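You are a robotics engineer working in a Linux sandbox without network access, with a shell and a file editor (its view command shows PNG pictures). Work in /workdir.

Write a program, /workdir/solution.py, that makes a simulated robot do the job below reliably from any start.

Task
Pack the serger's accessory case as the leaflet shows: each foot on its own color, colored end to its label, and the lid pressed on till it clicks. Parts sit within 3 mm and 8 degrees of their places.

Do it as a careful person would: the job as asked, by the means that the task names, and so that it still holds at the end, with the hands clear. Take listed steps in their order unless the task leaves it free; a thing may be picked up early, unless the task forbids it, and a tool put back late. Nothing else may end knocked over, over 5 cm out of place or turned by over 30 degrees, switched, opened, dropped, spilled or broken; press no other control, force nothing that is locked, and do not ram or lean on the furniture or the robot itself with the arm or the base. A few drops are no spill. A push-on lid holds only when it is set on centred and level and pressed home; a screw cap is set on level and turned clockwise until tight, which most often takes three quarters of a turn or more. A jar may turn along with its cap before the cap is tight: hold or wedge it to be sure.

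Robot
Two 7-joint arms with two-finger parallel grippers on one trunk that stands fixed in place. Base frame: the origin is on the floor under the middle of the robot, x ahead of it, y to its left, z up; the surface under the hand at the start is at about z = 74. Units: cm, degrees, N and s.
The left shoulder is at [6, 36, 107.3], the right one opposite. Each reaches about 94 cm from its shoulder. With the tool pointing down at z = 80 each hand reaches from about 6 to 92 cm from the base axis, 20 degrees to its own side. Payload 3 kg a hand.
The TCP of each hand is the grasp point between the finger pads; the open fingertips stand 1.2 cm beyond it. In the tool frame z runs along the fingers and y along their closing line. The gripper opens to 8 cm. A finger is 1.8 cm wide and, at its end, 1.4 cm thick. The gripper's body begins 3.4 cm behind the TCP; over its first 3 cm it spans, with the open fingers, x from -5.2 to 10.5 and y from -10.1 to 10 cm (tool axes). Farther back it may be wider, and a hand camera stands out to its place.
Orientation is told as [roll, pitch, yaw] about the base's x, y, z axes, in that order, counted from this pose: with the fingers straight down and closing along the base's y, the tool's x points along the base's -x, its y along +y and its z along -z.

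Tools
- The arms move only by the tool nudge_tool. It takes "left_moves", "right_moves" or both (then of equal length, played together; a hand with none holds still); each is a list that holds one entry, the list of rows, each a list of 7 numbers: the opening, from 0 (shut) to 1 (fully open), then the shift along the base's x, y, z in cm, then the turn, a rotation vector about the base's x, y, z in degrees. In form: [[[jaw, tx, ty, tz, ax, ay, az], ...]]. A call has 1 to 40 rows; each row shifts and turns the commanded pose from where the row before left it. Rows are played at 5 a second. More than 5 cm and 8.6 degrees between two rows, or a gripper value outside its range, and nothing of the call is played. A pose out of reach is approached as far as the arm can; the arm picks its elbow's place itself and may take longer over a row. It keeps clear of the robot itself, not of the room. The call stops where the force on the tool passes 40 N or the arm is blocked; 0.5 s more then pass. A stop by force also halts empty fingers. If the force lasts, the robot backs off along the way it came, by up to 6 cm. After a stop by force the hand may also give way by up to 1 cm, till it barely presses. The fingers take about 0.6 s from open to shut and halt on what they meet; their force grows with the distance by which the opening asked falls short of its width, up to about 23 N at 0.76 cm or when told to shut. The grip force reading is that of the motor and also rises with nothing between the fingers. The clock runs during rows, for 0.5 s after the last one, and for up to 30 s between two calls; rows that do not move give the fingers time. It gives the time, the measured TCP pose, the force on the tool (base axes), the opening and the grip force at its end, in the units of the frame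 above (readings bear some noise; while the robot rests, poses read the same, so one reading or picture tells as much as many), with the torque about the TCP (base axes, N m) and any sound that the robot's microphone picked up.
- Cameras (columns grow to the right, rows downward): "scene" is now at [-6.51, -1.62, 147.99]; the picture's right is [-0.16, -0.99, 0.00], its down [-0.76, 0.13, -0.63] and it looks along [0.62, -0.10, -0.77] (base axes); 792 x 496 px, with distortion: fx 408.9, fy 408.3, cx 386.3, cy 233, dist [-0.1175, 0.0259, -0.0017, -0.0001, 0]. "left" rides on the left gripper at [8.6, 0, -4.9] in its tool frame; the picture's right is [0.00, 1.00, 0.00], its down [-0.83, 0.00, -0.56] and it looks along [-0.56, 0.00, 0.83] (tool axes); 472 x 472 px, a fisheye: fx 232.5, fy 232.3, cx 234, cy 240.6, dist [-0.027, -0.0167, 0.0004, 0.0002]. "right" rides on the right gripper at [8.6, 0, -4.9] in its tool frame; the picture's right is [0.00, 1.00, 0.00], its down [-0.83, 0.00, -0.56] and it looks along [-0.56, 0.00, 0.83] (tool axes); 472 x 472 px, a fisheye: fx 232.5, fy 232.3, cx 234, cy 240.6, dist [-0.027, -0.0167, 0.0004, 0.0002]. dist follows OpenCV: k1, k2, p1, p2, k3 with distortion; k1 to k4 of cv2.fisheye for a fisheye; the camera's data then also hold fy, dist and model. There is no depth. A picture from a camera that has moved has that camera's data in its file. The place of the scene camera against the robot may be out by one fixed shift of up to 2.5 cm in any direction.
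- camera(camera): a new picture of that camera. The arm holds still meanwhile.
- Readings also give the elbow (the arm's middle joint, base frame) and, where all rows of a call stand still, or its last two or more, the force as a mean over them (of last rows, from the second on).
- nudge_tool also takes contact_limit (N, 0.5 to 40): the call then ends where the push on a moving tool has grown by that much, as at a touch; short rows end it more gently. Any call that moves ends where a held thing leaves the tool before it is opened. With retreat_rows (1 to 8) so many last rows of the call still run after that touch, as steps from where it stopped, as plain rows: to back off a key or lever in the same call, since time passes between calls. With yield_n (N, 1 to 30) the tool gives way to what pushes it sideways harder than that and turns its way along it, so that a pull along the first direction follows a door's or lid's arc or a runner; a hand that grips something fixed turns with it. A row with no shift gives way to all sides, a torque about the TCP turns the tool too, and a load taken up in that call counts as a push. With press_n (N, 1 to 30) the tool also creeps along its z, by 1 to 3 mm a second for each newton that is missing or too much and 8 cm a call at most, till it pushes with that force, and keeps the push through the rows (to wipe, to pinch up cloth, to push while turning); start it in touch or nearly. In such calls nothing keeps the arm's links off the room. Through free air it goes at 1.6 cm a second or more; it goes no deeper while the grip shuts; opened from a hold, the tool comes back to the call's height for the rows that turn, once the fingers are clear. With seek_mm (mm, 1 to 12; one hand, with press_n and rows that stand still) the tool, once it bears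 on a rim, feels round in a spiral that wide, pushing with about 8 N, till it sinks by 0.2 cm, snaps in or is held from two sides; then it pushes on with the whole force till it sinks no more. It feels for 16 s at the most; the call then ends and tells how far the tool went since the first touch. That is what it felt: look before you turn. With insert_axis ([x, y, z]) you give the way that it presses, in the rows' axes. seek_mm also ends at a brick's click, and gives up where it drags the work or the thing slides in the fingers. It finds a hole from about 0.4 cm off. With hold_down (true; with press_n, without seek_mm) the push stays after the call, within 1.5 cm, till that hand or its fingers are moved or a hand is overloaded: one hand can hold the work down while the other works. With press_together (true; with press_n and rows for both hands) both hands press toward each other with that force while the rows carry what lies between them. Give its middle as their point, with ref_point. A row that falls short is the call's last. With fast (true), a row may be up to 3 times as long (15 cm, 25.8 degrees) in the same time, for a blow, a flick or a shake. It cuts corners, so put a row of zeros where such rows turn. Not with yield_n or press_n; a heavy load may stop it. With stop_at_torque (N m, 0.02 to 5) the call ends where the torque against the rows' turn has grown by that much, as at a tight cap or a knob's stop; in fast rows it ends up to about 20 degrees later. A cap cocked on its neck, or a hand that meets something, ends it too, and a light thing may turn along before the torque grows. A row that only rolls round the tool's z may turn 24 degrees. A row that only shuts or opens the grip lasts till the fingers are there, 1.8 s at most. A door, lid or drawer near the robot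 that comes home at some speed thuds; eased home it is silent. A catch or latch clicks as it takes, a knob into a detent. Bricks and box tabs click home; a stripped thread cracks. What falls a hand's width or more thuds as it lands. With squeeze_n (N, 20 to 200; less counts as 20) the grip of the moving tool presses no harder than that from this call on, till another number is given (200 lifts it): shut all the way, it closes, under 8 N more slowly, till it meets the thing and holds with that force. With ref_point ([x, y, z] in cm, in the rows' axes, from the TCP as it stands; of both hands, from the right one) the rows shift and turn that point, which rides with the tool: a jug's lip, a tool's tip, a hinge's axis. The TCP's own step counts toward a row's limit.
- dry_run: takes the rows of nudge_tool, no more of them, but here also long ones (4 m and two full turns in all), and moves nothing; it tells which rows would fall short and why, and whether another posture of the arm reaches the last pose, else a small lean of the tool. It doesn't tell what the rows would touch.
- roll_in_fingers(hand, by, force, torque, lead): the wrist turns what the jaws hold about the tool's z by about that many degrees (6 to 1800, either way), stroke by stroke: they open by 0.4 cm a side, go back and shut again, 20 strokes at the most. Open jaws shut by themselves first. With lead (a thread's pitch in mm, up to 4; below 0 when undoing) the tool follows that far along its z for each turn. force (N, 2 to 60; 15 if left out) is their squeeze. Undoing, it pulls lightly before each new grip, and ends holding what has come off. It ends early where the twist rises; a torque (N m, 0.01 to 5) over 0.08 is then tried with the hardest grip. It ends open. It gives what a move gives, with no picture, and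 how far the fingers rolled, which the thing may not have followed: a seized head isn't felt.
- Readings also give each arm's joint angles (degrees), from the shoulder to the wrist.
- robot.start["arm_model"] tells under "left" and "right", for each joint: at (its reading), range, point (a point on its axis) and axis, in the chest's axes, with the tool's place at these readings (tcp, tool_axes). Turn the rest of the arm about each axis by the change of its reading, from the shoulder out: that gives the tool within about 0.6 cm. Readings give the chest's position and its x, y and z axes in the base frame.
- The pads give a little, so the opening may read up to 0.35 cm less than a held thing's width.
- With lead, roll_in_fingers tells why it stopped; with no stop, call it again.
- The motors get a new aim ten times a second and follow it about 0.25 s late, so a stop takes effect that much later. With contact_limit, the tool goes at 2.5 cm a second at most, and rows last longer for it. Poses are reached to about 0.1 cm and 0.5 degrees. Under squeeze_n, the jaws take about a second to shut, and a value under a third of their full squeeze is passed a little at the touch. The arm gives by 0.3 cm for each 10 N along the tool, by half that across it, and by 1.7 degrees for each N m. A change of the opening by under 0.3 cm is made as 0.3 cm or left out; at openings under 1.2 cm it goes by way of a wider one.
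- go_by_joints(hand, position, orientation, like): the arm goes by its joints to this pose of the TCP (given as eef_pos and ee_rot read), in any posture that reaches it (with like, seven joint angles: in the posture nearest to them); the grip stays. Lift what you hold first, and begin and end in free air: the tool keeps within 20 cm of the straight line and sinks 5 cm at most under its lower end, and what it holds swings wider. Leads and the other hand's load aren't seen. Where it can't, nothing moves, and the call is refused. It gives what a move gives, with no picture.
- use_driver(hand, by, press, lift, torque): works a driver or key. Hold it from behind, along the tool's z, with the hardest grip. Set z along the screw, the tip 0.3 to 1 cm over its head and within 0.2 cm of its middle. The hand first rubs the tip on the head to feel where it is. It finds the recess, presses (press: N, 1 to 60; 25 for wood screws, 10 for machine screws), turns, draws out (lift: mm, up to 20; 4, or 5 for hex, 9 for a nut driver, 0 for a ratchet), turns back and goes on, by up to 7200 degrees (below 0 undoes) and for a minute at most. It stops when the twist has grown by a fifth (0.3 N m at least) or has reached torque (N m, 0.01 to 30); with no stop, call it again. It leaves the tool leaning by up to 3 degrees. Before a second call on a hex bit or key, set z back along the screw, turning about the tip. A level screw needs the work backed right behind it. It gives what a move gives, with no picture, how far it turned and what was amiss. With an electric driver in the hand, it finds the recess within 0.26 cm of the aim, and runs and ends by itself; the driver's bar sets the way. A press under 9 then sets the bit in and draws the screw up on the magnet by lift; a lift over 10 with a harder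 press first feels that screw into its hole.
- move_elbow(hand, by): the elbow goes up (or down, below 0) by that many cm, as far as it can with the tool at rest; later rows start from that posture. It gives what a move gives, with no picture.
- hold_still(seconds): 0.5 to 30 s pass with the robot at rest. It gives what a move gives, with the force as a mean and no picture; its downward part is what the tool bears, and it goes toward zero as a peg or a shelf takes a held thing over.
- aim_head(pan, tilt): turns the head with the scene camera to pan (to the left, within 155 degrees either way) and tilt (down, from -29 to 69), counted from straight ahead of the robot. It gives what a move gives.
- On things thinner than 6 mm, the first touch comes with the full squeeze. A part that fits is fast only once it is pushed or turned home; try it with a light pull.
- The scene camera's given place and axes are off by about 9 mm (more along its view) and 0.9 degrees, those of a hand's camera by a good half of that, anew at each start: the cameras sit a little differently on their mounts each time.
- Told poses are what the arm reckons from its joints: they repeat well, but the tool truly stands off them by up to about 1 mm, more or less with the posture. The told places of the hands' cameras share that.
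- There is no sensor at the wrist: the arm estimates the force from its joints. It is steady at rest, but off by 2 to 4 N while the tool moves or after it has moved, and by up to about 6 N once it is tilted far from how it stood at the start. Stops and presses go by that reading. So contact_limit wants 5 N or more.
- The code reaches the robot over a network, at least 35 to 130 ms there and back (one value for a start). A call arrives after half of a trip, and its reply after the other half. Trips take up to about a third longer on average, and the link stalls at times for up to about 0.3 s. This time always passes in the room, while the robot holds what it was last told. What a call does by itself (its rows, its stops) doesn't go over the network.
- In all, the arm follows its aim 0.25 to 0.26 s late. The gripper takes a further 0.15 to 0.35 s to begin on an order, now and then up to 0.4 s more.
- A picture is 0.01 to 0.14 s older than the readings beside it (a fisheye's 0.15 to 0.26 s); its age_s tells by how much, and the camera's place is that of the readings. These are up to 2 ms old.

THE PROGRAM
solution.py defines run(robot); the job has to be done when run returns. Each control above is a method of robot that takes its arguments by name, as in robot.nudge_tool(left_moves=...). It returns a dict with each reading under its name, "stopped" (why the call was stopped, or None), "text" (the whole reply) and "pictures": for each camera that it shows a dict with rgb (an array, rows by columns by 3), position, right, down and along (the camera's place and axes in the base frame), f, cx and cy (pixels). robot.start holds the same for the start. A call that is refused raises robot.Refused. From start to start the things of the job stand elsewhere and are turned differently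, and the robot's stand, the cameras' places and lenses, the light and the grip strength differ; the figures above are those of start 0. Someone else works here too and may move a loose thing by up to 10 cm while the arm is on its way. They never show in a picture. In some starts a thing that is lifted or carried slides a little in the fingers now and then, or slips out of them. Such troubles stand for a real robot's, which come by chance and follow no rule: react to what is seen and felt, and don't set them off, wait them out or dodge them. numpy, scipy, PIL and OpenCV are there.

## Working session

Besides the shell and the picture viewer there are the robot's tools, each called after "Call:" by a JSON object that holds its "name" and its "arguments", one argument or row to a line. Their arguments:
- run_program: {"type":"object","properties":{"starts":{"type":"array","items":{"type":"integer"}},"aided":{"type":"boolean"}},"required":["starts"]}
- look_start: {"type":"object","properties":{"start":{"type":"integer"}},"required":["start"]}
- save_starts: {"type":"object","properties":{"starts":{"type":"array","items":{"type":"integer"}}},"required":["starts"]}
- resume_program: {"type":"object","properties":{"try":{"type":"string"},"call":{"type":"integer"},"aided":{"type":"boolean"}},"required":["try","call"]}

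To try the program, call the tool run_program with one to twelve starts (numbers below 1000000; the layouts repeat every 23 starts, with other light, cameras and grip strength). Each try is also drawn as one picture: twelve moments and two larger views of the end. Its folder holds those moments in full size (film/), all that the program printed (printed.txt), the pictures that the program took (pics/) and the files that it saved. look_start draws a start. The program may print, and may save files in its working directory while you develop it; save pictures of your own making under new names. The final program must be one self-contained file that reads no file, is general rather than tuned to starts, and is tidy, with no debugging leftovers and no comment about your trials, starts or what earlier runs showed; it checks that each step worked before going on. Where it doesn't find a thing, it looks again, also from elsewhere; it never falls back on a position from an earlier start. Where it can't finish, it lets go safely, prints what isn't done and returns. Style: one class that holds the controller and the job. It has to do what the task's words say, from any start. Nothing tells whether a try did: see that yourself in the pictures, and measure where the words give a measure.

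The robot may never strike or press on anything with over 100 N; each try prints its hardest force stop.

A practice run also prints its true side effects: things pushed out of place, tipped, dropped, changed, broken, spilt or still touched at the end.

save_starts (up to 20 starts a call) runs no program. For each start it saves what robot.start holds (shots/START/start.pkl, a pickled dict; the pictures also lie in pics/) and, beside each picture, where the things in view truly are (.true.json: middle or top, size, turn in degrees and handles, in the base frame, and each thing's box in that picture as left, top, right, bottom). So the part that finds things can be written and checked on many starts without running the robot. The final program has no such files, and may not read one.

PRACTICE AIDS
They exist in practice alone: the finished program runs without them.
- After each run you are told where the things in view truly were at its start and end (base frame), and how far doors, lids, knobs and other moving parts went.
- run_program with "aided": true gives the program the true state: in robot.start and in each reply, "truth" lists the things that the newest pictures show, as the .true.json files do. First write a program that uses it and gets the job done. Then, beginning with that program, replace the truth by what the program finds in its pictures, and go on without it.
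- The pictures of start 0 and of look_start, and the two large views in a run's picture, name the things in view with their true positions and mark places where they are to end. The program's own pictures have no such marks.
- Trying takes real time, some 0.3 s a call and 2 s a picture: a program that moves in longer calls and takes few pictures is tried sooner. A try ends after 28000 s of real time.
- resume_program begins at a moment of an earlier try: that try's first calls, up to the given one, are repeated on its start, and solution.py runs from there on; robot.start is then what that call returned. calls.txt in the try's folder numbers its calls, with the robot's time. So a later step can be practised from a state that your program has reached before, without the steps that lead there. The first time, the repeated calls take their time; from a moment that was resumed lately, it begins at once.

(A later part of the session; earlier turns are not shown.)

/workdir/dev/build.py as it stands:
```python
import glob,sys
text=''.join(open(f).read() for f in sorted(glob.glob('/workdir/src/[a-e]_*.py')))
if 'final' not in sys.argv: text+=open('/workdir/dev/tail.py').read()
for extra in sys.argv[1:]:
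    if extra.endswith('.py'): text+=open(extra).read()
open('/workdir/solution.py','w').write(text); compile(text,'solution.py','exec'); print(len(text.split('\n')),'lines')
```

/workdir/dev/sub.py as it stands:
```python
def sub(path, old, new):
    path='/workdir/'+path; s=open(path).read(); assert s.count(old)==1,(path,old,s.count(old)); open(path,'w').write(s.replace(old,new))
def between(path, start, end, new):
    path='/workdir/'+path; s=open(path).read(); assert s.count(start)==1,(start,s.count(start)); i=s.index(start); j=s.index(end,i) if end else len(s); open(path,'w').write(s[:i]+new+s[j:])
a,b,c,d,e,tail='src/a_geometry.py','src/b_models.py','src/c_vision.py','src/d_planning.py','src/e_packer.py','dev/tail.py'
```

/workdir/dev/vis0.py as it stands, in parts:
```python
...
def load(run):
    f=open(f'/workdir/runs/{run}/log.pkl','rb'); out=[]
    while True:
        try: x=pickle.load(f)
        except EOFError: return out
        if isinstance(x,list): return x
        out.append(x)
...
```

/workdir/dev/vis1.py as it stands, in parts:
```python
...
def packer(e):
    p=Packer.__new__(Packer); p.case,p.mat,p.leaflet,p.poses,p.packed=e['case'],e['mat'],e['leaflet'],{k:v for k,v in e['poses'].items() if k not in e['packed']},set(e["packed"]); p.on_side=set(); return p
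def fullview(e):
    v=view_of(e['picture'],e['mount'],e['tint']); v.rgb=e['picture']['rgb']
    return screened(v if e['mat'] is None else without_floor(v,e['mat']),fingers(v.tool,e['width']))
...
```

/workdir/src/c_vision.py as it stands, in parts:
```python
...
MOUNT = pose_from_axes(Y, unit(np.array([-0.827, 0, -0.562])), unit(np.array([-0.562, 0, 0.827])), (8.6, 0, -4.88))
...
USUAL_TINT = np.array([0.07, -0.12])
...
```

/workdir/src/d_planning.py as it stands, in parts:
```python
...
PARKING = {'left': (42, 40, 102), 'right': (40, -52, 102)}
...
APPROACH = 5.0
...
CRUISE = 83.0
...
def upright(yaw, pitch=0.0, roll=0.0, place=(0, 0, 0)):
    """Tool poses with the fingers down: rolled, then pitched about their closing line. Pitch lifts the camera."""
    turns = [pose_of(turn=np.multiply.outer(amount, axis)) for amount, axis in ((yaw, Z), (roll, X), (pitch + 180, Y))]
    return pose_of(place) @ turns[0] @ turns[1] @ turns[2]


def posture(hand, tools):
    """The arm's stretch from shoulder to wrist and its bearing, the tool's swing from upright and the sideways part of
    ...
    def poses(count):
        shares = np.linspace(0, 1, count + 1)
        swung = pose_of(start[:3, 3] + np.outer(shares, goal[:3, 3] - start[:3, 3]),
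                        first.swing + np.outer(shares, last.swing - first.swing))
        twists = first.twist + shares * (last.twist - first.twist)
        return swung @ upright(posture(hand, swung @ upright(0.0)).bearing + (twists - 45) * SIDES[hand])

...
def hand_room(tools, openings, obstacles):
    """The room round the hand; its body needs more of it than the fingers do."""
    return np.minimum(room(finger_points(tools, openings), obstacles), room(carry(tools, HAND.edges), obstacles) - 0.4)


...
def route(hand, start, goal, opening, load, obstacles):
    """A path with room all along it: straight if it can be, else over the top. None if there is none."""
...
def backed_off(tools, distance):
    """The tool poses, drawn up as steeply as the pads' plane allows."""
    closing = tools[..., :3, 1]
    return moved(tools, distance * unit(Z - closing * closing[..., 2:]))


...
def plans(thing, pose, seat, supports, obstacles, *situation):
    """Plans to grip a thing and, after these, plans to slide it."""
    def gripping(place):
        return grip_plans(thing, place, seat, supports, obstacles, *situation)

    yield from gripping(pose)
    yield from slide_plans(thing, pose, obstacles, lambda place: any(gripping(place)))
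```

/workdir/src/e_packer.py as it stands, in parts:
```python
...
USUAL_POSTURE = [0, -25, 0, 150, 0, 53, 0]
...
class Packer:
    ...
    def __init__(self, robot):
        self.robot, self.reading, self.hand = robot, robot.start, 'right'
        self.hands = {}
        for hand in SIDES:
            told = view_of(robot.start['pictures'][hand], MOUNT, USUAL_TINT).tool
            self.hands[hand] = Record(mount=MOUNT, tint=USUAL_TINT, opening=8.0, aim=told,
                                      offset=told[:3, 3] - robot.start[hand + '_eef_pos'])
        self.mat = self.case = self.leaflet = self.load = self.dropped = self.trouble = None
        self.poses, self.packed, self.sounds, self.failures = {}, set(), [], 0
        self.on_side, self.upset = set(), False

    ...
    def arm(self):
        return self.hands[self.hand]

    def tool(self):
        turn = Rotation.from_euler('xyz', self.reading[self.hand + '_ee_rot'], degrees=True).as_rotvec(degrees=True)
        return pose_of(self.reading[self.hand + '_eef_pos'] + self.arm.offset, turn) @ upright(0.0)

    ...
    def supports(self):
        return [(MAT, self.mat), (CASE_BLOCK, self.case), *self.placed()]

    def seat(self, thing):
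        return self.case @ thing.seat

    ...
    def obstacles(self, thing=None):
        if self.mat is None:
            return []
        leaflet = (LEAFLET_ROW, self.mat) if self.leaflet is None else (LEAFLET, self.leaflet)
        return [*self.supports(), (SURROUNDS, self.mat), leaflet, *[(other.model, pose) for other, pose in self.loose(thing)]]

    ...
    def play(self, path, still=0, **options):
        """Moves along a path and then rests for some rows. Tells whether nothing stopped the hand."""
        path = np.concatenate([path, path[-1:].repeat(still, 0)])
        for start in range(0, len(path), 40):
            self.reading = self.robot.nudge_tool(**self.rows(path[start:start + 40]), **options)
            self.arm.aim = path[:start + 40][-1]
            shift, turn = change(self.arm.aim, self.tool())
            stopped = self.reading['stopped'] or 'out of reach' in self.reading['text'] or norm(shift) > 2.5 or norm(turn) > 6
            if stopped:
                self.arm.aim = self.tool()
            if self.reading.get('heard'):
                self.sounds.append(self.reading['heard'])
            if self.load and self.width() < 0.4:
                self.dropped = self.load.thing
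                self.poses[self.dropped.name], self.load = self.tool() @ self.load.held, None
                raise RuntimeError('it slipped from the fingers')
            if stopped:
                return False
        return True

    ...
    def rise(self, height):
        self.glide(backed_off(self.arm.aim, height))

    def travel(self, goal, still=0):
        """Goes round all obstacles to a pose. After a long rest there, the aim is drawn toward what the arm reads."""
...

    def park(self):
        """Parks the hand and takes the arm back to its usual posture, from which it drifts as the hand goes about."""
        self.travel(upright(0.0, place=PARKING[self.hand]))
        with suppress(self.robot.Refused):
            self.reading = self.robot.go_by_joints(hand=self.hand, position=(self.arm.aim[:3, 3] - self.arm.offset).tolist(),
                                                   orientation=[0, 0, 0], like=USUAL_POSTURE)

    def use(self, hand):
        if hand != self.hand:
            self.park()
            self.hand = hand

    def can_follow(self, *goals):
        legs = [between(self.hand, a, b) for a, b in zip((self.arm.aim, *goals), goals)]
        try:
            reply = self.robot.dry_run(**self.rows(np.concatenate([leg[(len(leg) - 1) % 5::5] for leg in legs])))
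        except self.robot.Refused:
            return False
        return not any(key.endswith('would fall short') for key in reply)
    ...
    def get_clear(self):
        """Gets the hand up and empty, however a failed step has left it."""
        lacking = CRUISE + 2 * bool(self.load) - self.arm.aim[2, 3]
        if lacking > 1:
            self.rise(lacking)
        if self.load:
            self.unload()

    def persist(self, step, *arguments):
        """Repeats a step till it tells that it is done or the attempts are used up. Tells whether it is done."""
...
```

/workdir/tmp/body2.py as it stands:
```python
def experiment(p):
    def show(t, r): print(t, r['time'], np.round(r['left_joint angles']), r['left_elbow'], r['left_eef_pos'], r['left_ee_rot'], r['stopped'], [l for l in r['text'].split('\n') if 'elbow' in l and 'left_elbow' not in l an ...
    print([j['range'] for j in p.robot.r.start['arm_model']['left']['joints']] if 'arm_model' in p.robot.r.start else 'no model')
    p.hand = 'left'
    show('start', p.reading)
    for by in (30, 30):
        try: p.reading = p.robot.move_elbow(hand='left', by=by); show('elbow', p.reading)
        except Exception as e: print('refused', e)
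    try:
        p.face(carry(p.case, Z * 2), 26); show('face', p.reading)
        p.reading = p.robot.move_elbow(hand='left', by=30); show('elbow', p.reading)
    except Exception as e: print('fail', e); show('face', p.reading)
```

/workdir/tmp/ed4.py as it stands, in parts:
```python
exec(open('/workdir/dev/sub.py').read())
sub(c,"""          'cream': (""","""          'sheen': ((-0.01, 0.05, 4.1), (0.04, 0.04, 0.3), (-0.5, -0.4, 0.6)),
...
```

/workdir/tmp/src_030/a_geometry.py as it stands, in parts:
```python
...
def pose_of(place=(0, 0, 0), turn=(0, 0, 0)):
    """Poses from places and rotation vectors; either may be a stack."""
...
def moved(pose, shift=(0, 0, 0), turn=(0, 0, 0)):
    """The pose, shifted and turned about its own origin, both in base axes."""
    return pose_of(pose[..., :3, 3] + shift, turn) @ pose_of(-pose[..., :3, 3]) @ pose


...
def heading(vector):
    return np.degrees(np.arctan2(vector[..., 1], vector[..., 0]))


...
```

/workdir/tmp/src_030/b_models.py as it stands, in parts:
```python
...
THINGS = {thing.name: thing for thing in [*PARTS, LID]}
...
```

Call:
{"name": "resume_program", "arguments": {
  "try": "030_start83",
  "call": 392,
  "aided": true
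}}

```text
start 83: the program ran to its end; ended at 781 s after 2 calls; force stops 0; side effects: none; picture: runs/031_start83/film.png
truly, at the start (base frame, cm): accessory case middle [61.0, 6.0, 75.9], turned -90.0 degrees; blind hem foot middle [72.9, 35.5, 75.6], turned -94.0 degrees; elastic foot middle [45.7, 33.9, 74.7], turned 139.0 degrees; piping foot middle [54.0, 31.5, 75.6], turned -77.0 degrees; beading foot middle [69.4, 22.9, 75.7], turned -93.0 degrees; ruffle foot middle [34.7, 34.8, 74.8], turned -100.0 degrees; cording foot middle [52.1, 47.5, 74.8], turned 176.0 degrees; oil bottle middle [85.2, 34.5, 74.8], turned 84.0 degrees; needle case middle [73.2, 9.3, 75.6], turned 1.0 degrees; thimble middle [90.6, 27.6, 75.1], turned -92.0 degrees; looper brush middle [76.6, -7.4, 75.6], turned 53.0 degrees; needle inserter middle [58.6, 38.4, 75.6], turned -103.0 degrees; accessory case lid middle [66.2, -20.5, 77.7], turned 0.0 degrees; accessory board middle [66.2, 6.0, 74.4], turned -90.0 degrees; accessory case leaflet middle [94.3, 2.1, 87.3], turned -88.0 degrees; teal t-shirt middle [64.7, -47.1, 76.8], its own corners (two of the hem, then the upper outer ends) [[58.4, -45.3, 74.2], [61.3, -54.0, 74.2], [64.3, -56.7, 74.1], [60.3, -38.9, 74.1]], the middle of its top edge [74.7, -49.2, 74.2], 20% lying open
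truly, at the end (base frame, cm): accessory case middle [61.0, 6.0, 75.9], turned -90.0 degrees; blind hem foot middle [58.0, 15.4, 77.1], turned -90.0 degrees; elastic foot middle [58.0, 11.6, 77.1], turned -90.0 degrees; piping foot middle [58.0, 7.8, 77.1], turned -90.0 degrees; beading foot middle [57.9, 4.1, 77.2], turned -90.0 degrees; ruffle foot middle [57.9, 0.3, 77.2], turned -90.0 degrees; cording foot middle [57.9, -3.5, 77.2], turned -90.0 degrees; oil bottle middle [85.2, 34.5, 74.8], turned 84.0 degrees; needle case middle [73.2, 9.3, 75.6], turned 1.0 degrees; thimble middle [45.9, 12.0, 75.1], turned -34.0 degrees; looper brush middle [76.6, -7.4, 75.6], turned 53.0 degrees; needle inserter middle [58.6, 38.4, 75.6], turned -103.0 degrees; accessory case lid middle [66.2, -20.5, 77.7], turned 0.0 degrees; accessory board middle [66.2, 6.0, 74.4], turned -90.0 degrees; teal t-shirt middle [64.7, -47.1, 76.8], its own corners (two of the hem, then the upper outer ends) [[58.4, -45.3, 74.2], [61.3, -54.0, 74.2], [64.3, -56.7, 74.1], [60.3, -38.9, 74.1]], the middle of its top edge [74.7, -49.2, 74.2], 20% lying open
Traceback (most recent call last):
  File "solution.py", line 1700, in run
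    try: experiment(restore(robot))
         ~~~~~~~~~~^^^^^^^^^^^^^^^^
  File "solution.py", line 1704, in experiment
    print([j['range'] for j in p.robot.r.start['arm_model']['left']['joints']] if 'arm_model' in p.robot.r.start else 'no model')
                               ~~~~~~~~~~~~~~~~~~~~~~~~~~~~~~~~~~~~^^^^^^^^^^
KeyError: 'joints'
```

```bash
cd /workdir && sed -i '/arm_model/d' tmp/body2.py && python3 dev/mkexp.py tmp/body2.py 030_start83:326
```

```text
1713 lines
030_start83 resume at call 325
```

Call:
{"name": "resume_program", "arguments": {
  "try": "030_start83",
  "call": 392,
  "aided": true
}}

```text
start 83: the program ran to its end; ended at 783 s after 5 calls; force stops 0; side effects: none; picture: runs/032_start83/film.png
truly, at the start (base frame, cm): accessory case middle [61.0, 6.0, 75.9], turned -90.0 degrees; blind hem foot middle [72.9, 35.5, 75.6], turned -94.0 degrees; elastic foot middle [45.7, 33.9, 74.7], turned 139.0 degrees; piping foot middle [54.0, 31.5, 75.6], turned -77.0 degrees; beading foot middle [69.4, 22.9, 75.7], turned -93.0 degrees; ruffle foot middle [34.7, 34.8, 74.8], turned -100.0 degrees; cording foot middle [52.1, 47.5, 74.8], turned 176.0 degrees; oil bottle middle [85.2, 34.5, 74.8], turned 84.0 degrees; needle case middle [73.2, 9.3, 75.6], turned 1.0 degrees; thimble middle [90.6, 27.6, 75.1], turned -92.0 degrees; looper brush middle [76.6, -7.4, 75.6], turned 53.0 degrees; needle inserter middle [58.6, 38.4, 75.6], turned -103.0 degrees; accessory case lid middle [66.2, -20.5, 77.7], turned 0.0 degrees; accessory board middle [66.2, 6.0, 74.4], turned -90.0 degrees; accessory case leaflet middle [94.3, 2.1, 87.3], turned -88.0 degrees; teal t-shirt middle [64.7, -47.1, 76.8], its own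 corners (two of the hem, then the upper outer ends) [[58.4, -45.3, 74.2], [61.3, -54.0, 74.2], [64.3, -56.7, 74.1], [60.3, -38.9, 74.1]], the middle of its top edge [74.7, -49.2, 74.2], 20% lying open
truly, at the end (base frame, cm): accessory case middle [61.0, 6.0, 75.9], turned -90.0 degrees; blind hem foot middle [58.0, 15.4, 77.1], turned -90.0 degrees; elastic foot middle [58.0, 11.6, 77.1], turned -90.0 degrees; piping foot middle [58.0, 7.8, 77.1], turned -90.0 degrees; beading foot middle [57.9, 4.1, 77.2], turned -90.0 degrees; ruffle foot middle [57.9, 0.3, 77.2], turned -90.0 degrees; cording foot middle [57.9, -3.5, 77.2], turned -90.0 degrees; oil bottle middle [85.2, 34.5, 74.8], turned 84.0 degrees; needle case middle [73.2, 9.3, 75.6], turned 1.0 degrees; thimble middle [45.9, 12.0, 75.1], turned -34.0 degrees; looper brush middle [76.6, -7.4, 75.6], turned 53.0 degrees; needle inserter middle [58.6, 38.4, 75.6], turned -103.0 degrees; accessory case lid middle [66.2, -20.5, 77.7], turned 0.0 degrees; accessory board middle [66.2, 6.0, 74.4], turned -90.0 degrees; teal t-shirt middle [64.7, -47.1, 76.8], its own corners (two of the hem, then the upper outer ends) [[58.4, -45.3, 74.2], [61.3, -54.0, 74.2], [64.3, -56.7, 74.1], [60.3, -38.9, 74.1]], the middle of its top edge [74.7, -49.2, 74.2], 20% lying open
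start 780.4 [  26.   32.    9.  109.  164.  -33. -134.] [26.79, 24.5, 129.69] [48.31, 11.99, 83.74] [-0.8, -8.5, -0.5] None []
elbow 781.5 [  26.   32.    9.  109.  164.  -33. -134.] [26.79, 24.5, 129.69] [48.31, 11.99, 83.74] [-0.8, -8.5, -0.5] None []
elbow 782.4 [  26.   32.    9.  109.  164.  -33. -134.] [26.79, 24.5, 129.69] [48.31, 11.99, 83.74] [-0.8, -8.5, -0.5] None []
fail the way is blocked
face 783.2 [  26.   32.    9.  109.  164.  -33. -135.] [26.79, 24.5, 129.69] [48.44, 11.98, 83.83] [-0.8, -8.5, -0.5] None []
```

```bash
cd /workdir && export OMP_NUM_THREADS=1 && cat > tmp/e.py <<'E'
exec(open('/workdir/dev/sub.py').read())
sub(e,"Record(mount=MOUNT, tint=USUAL_TINT, opening=8.0, aim=told,","Record(mount=MOUNT, tint=USUAL_TINT, opening=8.0, aim=told, cramped=False,")
sub(e,'''            stopped = self.reading['stopped'] or 'out of reach' in self.reading['text'] or norm(shift) > 2.5 or norm(turn) > 6
''','''            self.arm.cramped = 'out of reach' in self.reading['text'] or norm(shift) > 2.5 or norm(turn) > 6
            stopped = self.reading['stopped'] or self.arm.cramped
''')
between(e,'    def park(self):','    def use(self, hand):','''    def park(self):
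        """Parks the hand and takes the arm back to its usual posture, from which it drifts as the hand goes about.
        An arm with joints at their ends goes the rest of the way by its joints."""
        goal = upright(0.0, place=PARKING[self.hand])
        try:
            self.travel(goal)
        except RuntimeError:
            if not self.arm.cramped:
                raise
        with suppress(self.robot.Refused):
            self.reading = self.robot.go_by_joints(hand=self.hand, position=(goal[:3, 3] - self.arm.offset).tolist(),
                                                   orientation=[0, 0, 0], like=USUAL_POSTURE)
        if norm((self.tool() - goal)[:3, 3]) > 2.5:
            self.arm.aim = self.tool()
            raise RuntimeError('the arm is stuck')
        self.arm.aim, self.arm.cramped = goal, False

''')
sub(e,'''        lacking = CRUISE + 2 * bool(self.load) - self.arm.aim[2, 3]
        if lacking > 1:
            self.rise(lacking)
''','''        cramped = self.arm.cramped
        lacking = CRUISE + 2 * bool(self.load) - self.arm.aim[2, 3]
        if lacking > 1:
            self.rise(lacking)
        if cramped:
            self.park()
''')
E
python3 tmp/e.py
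cat > tmp/body2.py <<'E'
def experiment(p):
    p.hand, p.upset, p.arm.cramped = 'left', True, True
    p.poses['thimble'] = pose_of((45.9, 12, 74))
    p.persist(p.attempt, THINGS['thimble'])
    print(sorted(p.packed), _TROUBLES)
E
python3 dev/mkexp.py tmp/body2.py 030_start83:326
```

```text
1721 lines
030_start83 resume at call 325
```

Call:
{"name": "resume_program", "arguments": {
  "try": "030_start83",
  "call": 392,
  "aided": true
}}

```text
start 83: the program ran to its end; ended at 832 s after 31 calls; force stops 0; side effects: none; picture: runs/033_start83/film.png
truly, at the start (base frame, cm): accessory case middle [61.0, 6.0, 75.9], turned -90.0 degrees; blind hem foot middle [72.9, 35.5, 75.6], turned -94.0 degrees; elastic foot middle [45.7, 33.9, 74.7], turned 139.0 degrees; piping foot middle [54.0, 31.5, 75.6], turned -77.0 degrees; beading foot middle [69.4, 22.9, 75.7], turned -93.0 degrees; ruffle foot middle [34.7, 34.8, 74.8], turned -100.0 degrees; cording foot middle [52.1, 47.5, 74.8], turned 176.0 degrees; oil bottle middle [85.2, 34.5, 74.8], turned 84.0 degrees; needle case middle [73.2, 9.3, 75.6], turned 1.0 degrees; thimble middle [90.6, 27.6, 75.1], turned -92.0 degrees; looper brush middle [76.6, -7.4, 75.6], turned 53.0 degrees; needle inserter middle [58.6, 38.4, 75.6], turned -103.0 degrees; accessory case lid middle [66.2, -20.5, 77.7], turned 0.0 degrees; accessory board middle [66.2, 6.0, 74.4], turned -90.0 degrees; accessory case leaflet middle [94.3, 2.1, 87.3], turned -88.0 degrees; teal t-shirt middle [64.7, -47.1, 76.8], its own corners (two of the hem, then the upper outer ends) [[58.4, -45.3, 74.2], [61.3, -54.0, 74.2], [64.3, -56.7, 74.1], [60.3, -38.9, 74.1]], the middle of its top edge [74.7, -49.2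, 74.2], 20% lying open
truly, at the end (base frame, cm): accessory case middle [61.0, 6.0, 75.9], turned -90.0 degrees; blind hem foot middle [58.0, 15.4, 77.1], turned -90.0 degrees; elastic foot middle [58.0, 11.6, 77.1], turned -90.0 degrees; piping foot middle [58.0, 7.8, 77.1], turned -90.0 degrees; beading foot middle [57.9, 4.1, 77.2], turned -90.0 degrees; ruffle foot middle [57.9, 0.3, 77.2], turned -90.0 degrees; cording foot middle [57.9, -3.5, 77.2], turned -90.0 degrees; oil bottle middle [85.2, 34.5, 74.8], turned 84.0 degrees; needle case middle [73.2, 9.3, 75.6], turned 1.0 degrees; thimble middle [62.8, -2.6, 77.5], turned 96.0 degrees; looper brush middle [76.6, -7.4, 75.6], turned 53.0 degrees; needle inserter middle [58.6, 38.4, 75.6], turned -103.0 degrees; accessory case lid middle [66.2, -20.5, 77.7], turned 0.0 degrees; accessory board middle [66.2, 6.0, 74.4], turned -90.0 degrees; accessory case leaflet middle [94.3, 2.1, 87.3], turned -88.0 degrees; teal t-shirt middle [64.7, -47.1, 76.8], its own corners (two of the hem, then the upper outer ends) [[58.4, -45.3, 74.2], [61.3, -54.0, 74.2], [64.3, -56.7, 74.1], [60.3, -38.9, 74.1]], the middle of its top edge [74.7, -49.2, 74.2], 20% lying open
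['beading foot', 'blind hem foot', 'cording foot', 'elastic foot', 'piping foot', 'ruffle foot', 'thimble'] ['None: the way is blocked']
```

```bash
cd /workdir && cut -c1-220 runs/033_start83/trace.txt | head -30; head -8 runs/033_start83/calls.txt; sed -n 392,400p runs/033_start83/calls.txt
```

```text
      ! 3  None ['left hand out of reach, approached as far as the arm can: row 2 (row 2: joint 5, 6 at its end (1 is at the shoulder); short by 4.3 cm and 2.0 degrees)']
   3   782s l TROUBLE in travel: the way is blocked
      joints left [  20.   27.   11.  115.  165.  -33. -139.] -> [ -4. -30.  -2. 156.  -2.  53.  -6.] [ 0.02  0.04 -0.01] [0.1, 0.0, -0.2] None
-- thimble failures 0
   6   789s l find_case_again  (5.5s)
   7   789s l choose_plan direct ax1 skew 0 pitch 10 roll 0 open 4.1/1.7 str 42.6 tw 46 -> [63. -2.] pitch 10 tw -99 (0.3s)
  11   801s l note thimble w 2.9 at [46. 12. 74.] err [-0.05 -0.09  0.  ] dyaw 0.0 tilt 0.0/0 (0.0s)
  12   801s l choose_plan direct ax1 skew 0 pitch -0 roll 0 open 4.1/1.7 str 39.3 tw -53 -> [63. -2.] pitch 0 tw -101 (0.3s)
  14   804s l note thimble w 2.9 at [46. 12. 74.] err [-0.04 -0.1   0.  ] dyaw 0.0 tilt 0.0/0 (0.0s)
  15   804s l choose_plan direct ax1 skew 0 pitch -0 roll 0 open 4.1/1.7 str 39.3 tw -54 -> [63. -2.] pitch 0 tw 79 (0.3s)
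      shut 1.63
  19   811s l pick width 1.63/1.72 (0.0s)
  21   816s l measure_load held change [ 0.    0.05  0.01 -0.    0.    0.  ] err [0.04 0.04 0.03] dyaw 0.0 tilt 0.1/0; goal [ 0.08  0.08 -0.03 -0.05]; case err [-0.06 -0.01  0.  ] dyaw -0.2 tilt 0.0/0 (0.5s)
  23   821s l press to 0.20: z 0.17 F -0.1 (0.0s)
  24   822s l press to -0.35: z -0.01 F 5.9 (0.0s)
  25   824s l press to -0.06: z -0.01 F 2.5 (0.0s)
  31   832s l check_seat thimble True err [0.06 0.1  0.  ] dyaw 0.0 tilt 0.0/0 distinct True off  (0.1s)
1 2.1 s nudge_tool
2 2.2 s camera
3 3.8 s nudge_tool
4 3.9 s camera
5 14.6 s nudge_tool
6 15.4 s go_by_joints
7 18.2 s nudge_tool
8 18.3 s camera
392 780.4 s nudge_tool
393 780.4 s camera
394 780.5 s camera
395 781.6 s nudge_tool
396 786.2 s go_by_joints
397 789.0 s nudge_tool
398 789.1 s camera
399 794.8 s dry_run
400 797.0 s nudge_tool
```

```bash
cd /workdir && export OMP_NUM_THREADS=1 && cat > tmp/e.py <<'E'
exec(open('/workdir/dev/sub.py').read())
sub(e,'''            self.arm.cramped = 'out of reach' in self.reading['text'] or norm(shift) > 2.5 or norm(turn) > 6
            stopped = self.reading['stopped'] or self.arm.cramped
''','''            self.arm.cramped = 'out of reach' in self.reading['text']
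            stopped = self.reading['stopped'] or self.arm.cramped or norm(shift) > 2.5 or norm(turn) > 6
''')
E
python3 tmp/e.py; cat > tmp/far1.py <<'E'
exec(open('/workdir/dev/vis1.py').read())
for run,call,name,fails in (('030_start78',143,'cording foot',0),('030_start83',265,'thimble',2),('030_start83',281,'thimble',4)):
    L=load(run); e=[l for l in L if l['call']==call][0]; nxt=[l for l in L if l['call']>call][0]
    p=packer(e); p.poses=dict(nxt['poses']); th=THINGS[name]; tool=fullview(e).tool; hand=e['hand']
    print(run,'tool',tool[:3,3],'tw',posture(hand,tool).twist,'leaflet',p.leaflet[:3,3],heading(p.leaflet[:3,0]),'thing',p.poses[name][:3,3])
    for pl in islice(plans(th,p.poses[name],p.seat(th),p.supports(),p.obstacles(th),hand,tool,fails),3):
        goal=backed_off(pl.grasp,APPROACH); obs=p.obstacles(); a=posture(hand,goal)
        print(' plan',goal[:3,3],'str %.1f tw %.0f'%(a.stretch,a.twist),'gap',hand_room(goal[None],pl.opening,obs),'route',route(hand,tool,goal,pl.opening,None,obs) is not None)
        for back,rise in ((0,0),(6,0),(14,0),(14,9)):
            high=max(tool[2,3],goal[2,3]); corners=[tool]+[moved(end,(-back,0,max(high,CRUISE)+rise-end[2,3])) for end in (tool,goal)]+[goal]
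            print('   ',back,rise,[(round(float(hand_room(l,pl.opening,obs).min()),2),round(float(posture(hand,l).stretch.max()),1)) for l in [between(hand,a,b) for a,b in zip(corners,corners[1:])]])
# reach against pitch
for pitch in (0,20,30,45,50,55,60):
    r=np.arange(70,110,.1); T=upright(180+0*r,pitch)@pose_of((0.9,0,-1.22)); T=moved(T,np.c_[6+r,36+0*r,75.4+0*r]); a=posture('left',T)
    ok=a.stretch<71.6; print(pitch,'reach %.1f'%r[ok].max(),'tw',a.twist[0].round(),'bend',a.bend[ok][-1].round(),'room',hand_room(T[:1],0,[]))
E
python3 tmp/far1.py
```

```text
030_start78 tool [82.39  15.286 82.724] tw 147.6408740134341 leaflet [ 85.469 -11.149  73.985] 0.14465917509789425 thing [90.638 15.418 73.995]
 plan [90.532 15.504 80.831] str 69.7 tw -154 gap [0.794] route False
    0 0 [(1.6, 69.2), (-1.27, 69.3), (0.79, 69.7)]
    6 0 [(1.6, 66.2), (1.6, 63.6), (0.79, 69.7)]
    14 0 [(1.6, 65.8), (1.6, 56.0), (0.79, 69.7)]
    14 9 [(1.6, 65.6), (1.6, 55.4), (0.79, 69.7)]
 plan [90.502 16.107 80.843] str 69.2 tw -154 gap [1.371] route True
    0 0 [(1.6, 69.2), (-0.88, 69.1), (1.37, 69.2)]
    6 0 [(1.6, 66.2), (1.6, 63.2), (1.37, 69.2)]
    14 0 [(1.6, 65.8), (1.6, 55.5), (1.37, 69.2)]
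    14 9 [(1.6, 65.6), (1.6, 55.4), (1.37, 69.2)]
 plan [90.529 15.503 80.837] str 69.7 tw -155 gap [0.725] route False
    0 0 [(1.6, 69.2), (-1.16, 69.3), (0.72, 69.7)]
    6 0 [(1.6, 66.2), (1.6, 63.6), (0.72, 69.7)]
    14 0 [(1.6, 65.8), (1.6, 56.0), (0.72, 69.7)]
    14 9 [(1.6, 65.6), (1.6, 55.4), (0.72, 69.7)]
030_start83 tool [82.011 26.147 82.742] tw 147.63491331349042 leaflet [85.003  1.608 73.967] 2.1778215850836258 thing [90.651 27.628 74.001]
 plan [90.281 27.454 81.147] str 69.6 tw -8 gap [0.507] route False
    0 0 [(1.6, 66.7), (-2.16, 69.4), (0.51, 69.6)]
    6 0 [(1.6, 63.7), (1.57, 63.4), (0.51, 69.6)]
    14 0 [(1.6, 63.2), (1.6, 55.5), (0.51, 69.6)]
    14 9 [(1.6, 63.1), (1.6, 54.8), (0.51, 69.6)]
 plan [90.059 27.296 81.079] str 69.7 tw -9 gap [0.349] route True
    0 0 [(1.6, 66.7), (-2.26, 69.4), (0.35, 69.7)]
    6 0 [(1.6, 63.7), (1.6, 63.5), (0.35, 69.7)]
    14 0 [(1.6, 63.2), (1.6, 55.6), (0.35, 69.7)]
    14 9 [(1.6, 63.1), (1.6, 54.9), (0.35, 69.7)]
 plan [89.755 27.279 81.198] str 69.6 tw -20 gap [0.298] route True
    0 0 [(1.6, 66.7), (-2.07, 69.4), (0.3, 69.6)]
    6 0 [(1.6, 63.7), (1.6, 63.5), (0.3, 69.6)]
    14 0 [(1.6, 63.2), (1.6, 55.5), (0.3, 69.6)]
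    14 9 [(1.6, 63.1), (1.6, 54.9), (0.3, 69.6)]
030_start83 tool [82.469 26.193 82.753] tw 147.79931123047857 leaflet [85.003  1.608 73.967] 2.1778215850836258 thing [90.681 27.608 74.002]
 plan [89.984 27.245 81.05 ] str 70.3 tw -11 gap [0.393] route False
    0 0 [(1.5, 67.1), (-2.33, 70.1), (0.39, 70.3)]
    6 0 [(1.6, 64.2), (1.24, 64.1), (0.39, 70.3)]
    14 0 [(1.6, 63.7), (1.6, 56.2), (0.39, 70.3)]
    14 9 [(1.6, 63.5), (1.6, 55.6), (0.39, 70.3)]
 plan [87.679 26.806 81.104] str 70.0 tw -29 gap [0.733] route True
    0 0 [(1.5, 67.1), (-1.9, 69.7), (0.73, 70.0)]
    6 0 [(1.6, 64.2), (1.6, 63.8), (0.73, 70.0)]
    14 0 [(1.6, 63.7), (1.6, 55.8), (0.73, 70.0)]
    14 9 [(1.6, 63.5), (1.6, 55.4), (0.73, 70.0)]
 plan [88.949 26.871 81.096] str 70.0 tw -19 gap [0.179] route True
    0 0 [(1.5, 67.1), (-2.31, 69.8), (0.18, 70.0)]
    6 0 [(1.6, 64.2), (1.46, 63.9), (0.18, 70.0)]
    14 0 [(1.6, 63.7), (1.6, 55.9), (0.18, 70.0)]
    14 9 [(1.6, 63.5), (1.6, 55.4), (0.18, 70.0)]
0 reach 78.8 tw -135.0 bend 65.0 room [1.4]
20 reach 85.1 tw -135.0 bend 41.0 room [1.4]
30 reach 87.3 tw -135.0 bend 28.0 room [1.4]
45 reach 89.2 tw -135.0 bend 10.0 room [1.4]
50 reach 89.3 tw -135.0 bend 3.0 room [0.933]
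55 reach 89.2 tw -135.0 bend 4.0 room [0.357]
60 reach 88.9 tw -135.0 bend 10.0 room [-0.214]
```

```bash
cd /workdir && sed -n 20,40p runs/030_start81/trace.txt | cut -c1-200; echo; python3 - <<'E'
import glob,re,numpy as np
for f in sorted(glob.glob('/workdir/runs/0[123][0-9]_start*/trace.txt')):
    if int(f.split('/')[3][:3]) not in (18,19,21,23,30): continue
    cur=''
    lines=open(f).read().split('\n')
    for i,l in enumerate(lines):
        if l.startswith('--'): cur=l[3:].split(' failures')[0]
        m=re.match(r'\s+MOVED (.*) (\[.*\]) -> (\[.*\]) (\S+) (\S+) (\S+)',l)
        if m:
            a,b=np.array(eval(m[2])),np.array(eval(m[3])); d=np.linalg.norm((b-a)[:2])
            if 2.5<d<12 and abs(float(m[4])-float(m[5]))<25: print(f.split('/')[3],'during',cur,'|',m[1],a,b,'d %.1f'%d,m[4],m[5],'r %.0f -> %.0f'%(np.hypot(a[0]-6,abs(a[1])-36),np.hypot(b[0]-6,abs(b[1])-36)))
E
grep -c "NOT THERE" runs/030*/trace.txt runs/021*/trace.txt | tr '\n' ' '
```

```text
-- piping foot failures 0
      joints right [ -4. -29. -21. 153. -12.  54. -16.] -> [ -6. -28. -19. 153. -11.  54. -17.] [0.04 0.01 0.05] [0.0, 0.0, 0.1] None
  63   142s l choose_plan RELOC ax0 skew 1 pitch -15 roll -5 open 6.9/4.4 str 68.2 tw 21 -> [67. 32.] pitch -19 tw -115 (0.9s)
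  67   149s l note piping foot w 2.1 at [86.  38.2 75.1] err [0.11 0.14 0.17] dyaw -1.2 tilt 6.4/0 (0.0s)
  68   149s l choose_plan RELOC ax0 skew 3 pitch -16 roll 1 open 6.8/4.4 str 67.2 tw 28 -> [70. 28.] pitch -10 tw 109 (0.9s)
  70   155s l sight piping foot NOT THERE (1.7s)
  74   162s l note piping foot w 3.5 at [86.  38.1 74.9] err [ 0.09  0.06 -0.01] dyaw -3.4 tilt 0.3/0 (0.0s)
  74   162s l hunt  (1.4s)
-- piping foot failures 0
  75   162s l choose_plan RELOC ax0 skew 0 pitch -14 roll 0 open 6.8/4.4 str 67.8 tw 26 -> [70. 28.] pitch -14 tw 110 (1.0s)
  79   171s l note piping foot w 2.7 at [85.9 38.2 74.9] err [0.18 0.13 0.01] dyaw -3.6 tilt 2.1/0 (0.0s)
  80   171s l choose_plan RELOC ax0 skew 0 pitch -14 roll -0 open 6.8/4.4 str 67.9 tw 26 -> [70. 28.] pitch -16 tw 111 (0.9s)
      MOVED ruffle foot [92.9, 35.9, 75.3] -> [101.0, 30.9, 74.8] 46.0 47.0 0
  82   176s l sight piping foot NOT THERE (1.6s)
  86   183s l note piping foot w 2.3 at [85.8 38.3 75.4] err [0.12 0.22 0.47] dyaw -0.1 tilt 13.1/0 (0.0s)
  86   183s l hunt  (1.3s)
-- piping foot failures 0
  87   183s l choose_plan RELOC ax1 skew 5 pitch 6 roll 0 open 4.3/1.8 str 71.3 tw -57 -> [73. 24.] pitch -6 tw 56 (0.9s)
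  91   191s l note piping foot w 3.0 at [86.  38.1 75. ] err [0.08 0.05 0.1 ] dyaw -0.8 tilt 5.3/0 (0.0s)
  92   191s l choose_plan RELOC ax0 skew 2 pitch -14 roll -0 open 6.8/4.4 str 67.8 tw 28 -> [70. 28.] pitch -9 tw 109 (0.9s)
  94   195s l sight piping foot NOT THERE (1.6s)

019_start18 during piping foot | accessory case [66.   6.  75.9] [69.8  4.4 75.9] d 4.1 -90.0 -89.0 r 67 -> 71
019_start22 during piping foot | needle inserter [62.4 45.8 75.2] [61.1 53.6 74.7] d 7.9 34.0 19.0 r 57 -> 58
030_start81 during piping foot | ruffle foot [92.9 35.9 75.3] [101.   30.9  74.8] d 9.5 46.0 47.0 r 87 -> 95
runs/030_start70/trace.txt:0 runs/030_start73/trace.txt:0 runs/030_start77/trace.txt:2 runs/030_start78/trace.txt:0 runs/030_start81/trace.txt:7 runs/030_start82/trace.txt:0 runs/030_start83/trace.txt:0 runs/030_start86/trace.txt:10 runs/030_start87/trace.txt:1 runs/030_start88/trace.txt:0 runs/030_start90/trace.txt:0 runs/030_start91/trace.txt:12 runs/021_start46/trace.txt:1 runs/021_start47/trace.txt:1 runs/021_start48/trace.txt:0 runs/021_start51/trace.txt:0 runs/021_start52/trace.txt:1 runs/021_start54/trace.txt:2 runs/021_start56/trace.txt:0 runs/021_start57/trace.txt:1 runs/021_start65/trace.txt:0 runs/021_start66/trace.txt:0 
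```

```bash
cd /workdir && export OMP_NUM_THREADS=1 && grep -B1 "NOT THERE" runs/030_start{77,81,86,87,91}/trace.txt | cut -c10-170 | grep -v "^$" | head -80 | awk '{$1=$1};1' | grep -v "^--" | paste - - | cut -c1-220
```

```text
start77/trace.txt- 231 396s l choose_plan RELOC ax2 skew 0 pitch 40 roll -0 open 3.6/1.2 str 24.8 tw -19 -> [43. 12.] pitch 29 tw 44 (0.8s)	start77/trace.txt: 235 404s l sight ruffle foot NOT THERE (1.4s)
start77/trace.txt- 284 454s l choose_plan RELOC ax2 skew 0 pitch 40 roll -0 open 3.6/1.2 str 25.2 tw -18 -> [43. 12.] pitch 29 tw 44 (0.9s)	start77/trace.txt: 288 462s l sight ruffle foot NOT THERE (1.3s)
start81/trace.txt- 68 149s l choose_plan RELOC ax0 skew 3 pitch -16 roll 1 open 6.8/4.4 str 67.2 tw 28 -> [70. 28.] pitch -10 tw 109 (0.9s)	start81/trace.txt: 70 155s l sight piping foot NOT THERE (1.7s)
start81/trace.txt- MOVED ruffle foot [92.9, 35.9, 75.3] -> [101.0, 30.9, 74.8] 46.0 47.0 0	start81/trace.txt: 82 176s l sight piping foot NOT THERE (1.6s)
start81/trace.txt- 92 191s l choose_plan RELOC ax0 skew 2 pitch -14 roll -0 open 6.8/4.4 str 67.8 tw 28 -> [70. 28.] pitch -9 tw 109 (0.9s)	start81/trace.txt: 94 195s l sight piping foot NOT THERE (1.6s)
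start81/trace.txt- 104 211s l choose_plan RELOC ax0 skew 1 pitch -14 roll -1 open 6.8/4.4 str 68.1 tw 25 -> [70. 28.] pitch -13 tw 110 (0.8s)	start81/trace.txt: 106 217s l sight piping foot NOT THERE (1.5s)
start81/trace.txt- 116 232s l choose_plan RELOC ax0 skew 3 pitch -13 roll 0 open 6.9/4.4 str 67.8 tw 31 -> [70. 28.] pitch -9 tw 109 (0.8s)	start81/trace.txt: 118 236s l sight piping foot NOT THERE (1.7s)
start81/trace.txt- 128 251s l choose_plan RELOC ax0 skew 2 pitch -14 roll -0 open 6.8/4.4 str 67.9 tw 28 -> [70. 28.] pitch -10 tw 109 (0.9s)	start81/trace.txt: 130 255s l sight piping foot NOT THERE (1.6s)
start81/trace.txt- 265 474s l choose_plan RELOC ax0 skew 10 pitch 39 roll -2 open 8.0/4.4 str 71.3 tw -86 -> [67. 24.] pitch 38 tw -23 (0.8s)	start81/trace.txt: 269 482s l sight ruffle foot NOT THERE (1.4s)
start86/trace.txt- 181 340s l choose_plan RELOC ax0 skew 0 pitch 1 roll -0 open 6.8/4.4 str 56.9 tw -27 -> [64. 32.] pitch 1 tw -41 (1.0s)	start86/trace.txt: 183 346s l sight cording foot NOT THERE (1.9s)
start86/trace.txt- 444 794s l choose_plan RELOC ax2 skew 0 pitch 6 roll 0 open 2.9/0.5 str 54.2 tw 40 -> [46. -8.] pitch 4 tw -21 (1.0s)	start86/trace.txt: 446 799s l sight looper brush NOT THERE (1.4s)
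start86/trace.txt- 455 820s l note looper brush w 2.4 at [46.2 -7.3 74.8] err [-0.25 0.09 0.14] dyaw 3.7 tilt 90.0/0 (0.0s)	start86/trace.txt: 455 820s l sight looper brush NOT THERE (1.0s)
start86/trace.txt- 465 838s l choose_plan direct ax1 skew 0 pitch -0 roll 0 open 3.6/1.2 str 52.4 tw 37 -> [72. 7.] pitch -0 tw -21 (0.2s)	start86/trace.txt: 467 843s l sight looper brush NOT THERE (1.2s)
start86/trace.txt- 476 863s l note looper brush w 1.9 at [46.2 -7.3 74.8] err [-0.25 0.08 0.14] dyaw 3.9 tilt 90.0/0 (0.0s)	start86/trace.txt: 476 863s l sight looper brush NOT THERE (0.9s)
start86/trace.txt- 488 885s l note looper brush w 2.3 at [45.9 -7.7 74. ] err [-0.08 0.19 -0.08] dyaw -1.0 tilt 0.0/0 (0.0s)	start86/trace.txt: 488 885s l sight looper brush NOT THERE (1.3s)
start86/trace.txt- 498 906s l choose_plan direct ax1 skew 0 pitch -0 roll 0 open 3.6/1.2 str 52.5 tw 37 -> [72. 7.] pitch -0 tw -21 (0.2s)	start86/trace.txt: 500 910s l sight looper brush NOT THERE (1.2s)
start86/trace.txt- 510 930s l choose_plan direct ax1 skew 0 pitch -0 roll 0 open 3.6/1.2 str 52.5 tw 37 -> [72. 7.] pitch -0 tw -21 (0.2s)	start86/trace.txt: 512 935s l sight looper brush NOT THERE (1.3s)
start86/trace.txt- 524 961s l note looper brush w 1.7 at [45.9 -7.8 74. ] err [-0.06 0.15 -0.08] dyaw -1.0 tilt 0.0/0 (0.0s)	start86/trace.txt: 524 961s l sight looper brush NOT THERE (1.3s)
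start86/trace.txt- 534 981s l choose_plan direct ax1 skew 0 pitch -0 roll 0 open 3.6/1.2 str 52.5 tw 37 -> [72. 7.] pitch -0 tw -21 (0.2s)	start86/trace.txt: 536 986s l sight looper brush NOT THERE (1.2s)
start87/trace.txt- 93 183s l choose_plan RELOC ax0 skew 2 pitch 6 roll -0 open 6.8/4.4 str 45.0 tw 71 -> [64. 32.] pitch -1 tw 121 (0.9s)	start87/trace.txt: 95 187s l sight elastic foot NOT THERE (1.7s)
start91/trace.txt- 275 571s l note blind hem foot w 1.1 at [88.3 28.4 74. ] err [-0.07 0.48 0.05] dyaw 2.3 tilt 0.0/0 (0.0s)	start91/trace.txt: 275 571s l sight blind hem foot NOT THERE (0.8s)
start91/trace.txt- 285 587s l note blind hem foot w 1.2 at [88. 28.7 74. ] err [-0.06 0.05 0.05] dyaw -0.4 tilt 0.0/0 (0.0s)	start91/trace.txt: 285 587s l sight blind hem foot NOT THERE (1.3s)
start91/trace.txt- 293 600s l choose_plan RELOC ax0 skew 0 pitch -22 roll 0 open 6.8/4.4 str 69.5 tw 1 -> [64. 28.] pitch -22 tw -112 (0.8s)	start91/trace.txt: 295 604s l sight blind hem foot NOT THERE (1.3s)
start91/trace.txt- 303 617s l choose_plan RELOC ax0 skew 0 pitch -22 roll 0 open 6.8/4.4 str 69.4 tw 2 -> [64. 28.] pitch -22 tw -112 (0.8s)	start91/trace.txt: 305 621s l sight blind hem foot NOT THERE (1.3s)
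start91/trace.txt- 313 634s l choose_plan RELOC ax0 skew 0 pitch -22 roll 0 open 6.8/4.4 str 69.5 tw 1 -> [64. 28.] pitch -22 tw -112 (0.8s)	start91/trace.txt: 315 638s l sight blind hem foot NOT THERE (1.3s)
start91/trace.txt- 323 651s l choose_plan RELOC ax0 skew 0 pitch -22 roll 0 open 6.8/4.4 str 69.5 tw 1 -> [64. 28.] pitch -22 tw -112 (0.8s)	start91/trace.txt: 325 654s l sight blind hem foot NOT THERE (1.2s)
start91/trace.txt- 333 667s l choose_plan RELOC ax0 skew 0 pitch -22 roll 0 open 6.8/4.4 str 69.5 tw 2 -> [64. 28.] pitch -22 tw -112 (0.9s)	start91/trace.txt: 335 671s l sight blind hem foot NOT THERE (1.2s)
start91/trace.txt- 343 684s l choose_plan RELOC ax0 skew 0 pitch -22 roll 0 open 6.8/4.4 str 69.4 tw 2 -> [64. 28.] pitch -22 tw -112 (0.8s)	start91/trace.txt: 345 688s l sight blind hem foot NOT THERE (1.3s)
start91/trace.txt- 352 701s l note blind hem foot w 0.7 at [87.9 28.7 74. ] err [-0.03 0.03 0.05] dyaw -0.1 tilt 0.0/0 (0.0s)	start91/trace.txt: 352 701s l sight blind hem foot NOT THERE (0.8s)
start91/trace.txt- 360 713s l choose_plan RELOC ax0 skew 0 pitch -22 roll 0 open 6.8/4.4 str 69.5 tw 1 -> [64. 28.] pitch -22 tw -112 (0.7s)	start91/trace.txt: 362 717s l sight blind hem foot NOT THERE (1.3s)
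start91/trace.txt- 370 730s l choose_plan RELOC ax0 skew 0 pitch -22 roll 0 open 6.8/4.4 str 69.5 tw 1 -> [64. 28.] pitch -22 tw -112 (0.8s)	start91/trace.txt: 372 733s l sight blind hem foot NOT THERE (1.3s)
start91/trace.txt- 380 746s l choose_plan RELOC ax0 skew 0 pitch -22 roll 0 open 6.8/4.4 str 69.4 tw 1 -> [64. 28.] pitch -22 tw -112 (0.8s)	start91/trace.txt: 382 750s l sight blind hem foot NOT THERE (1.2s)
```

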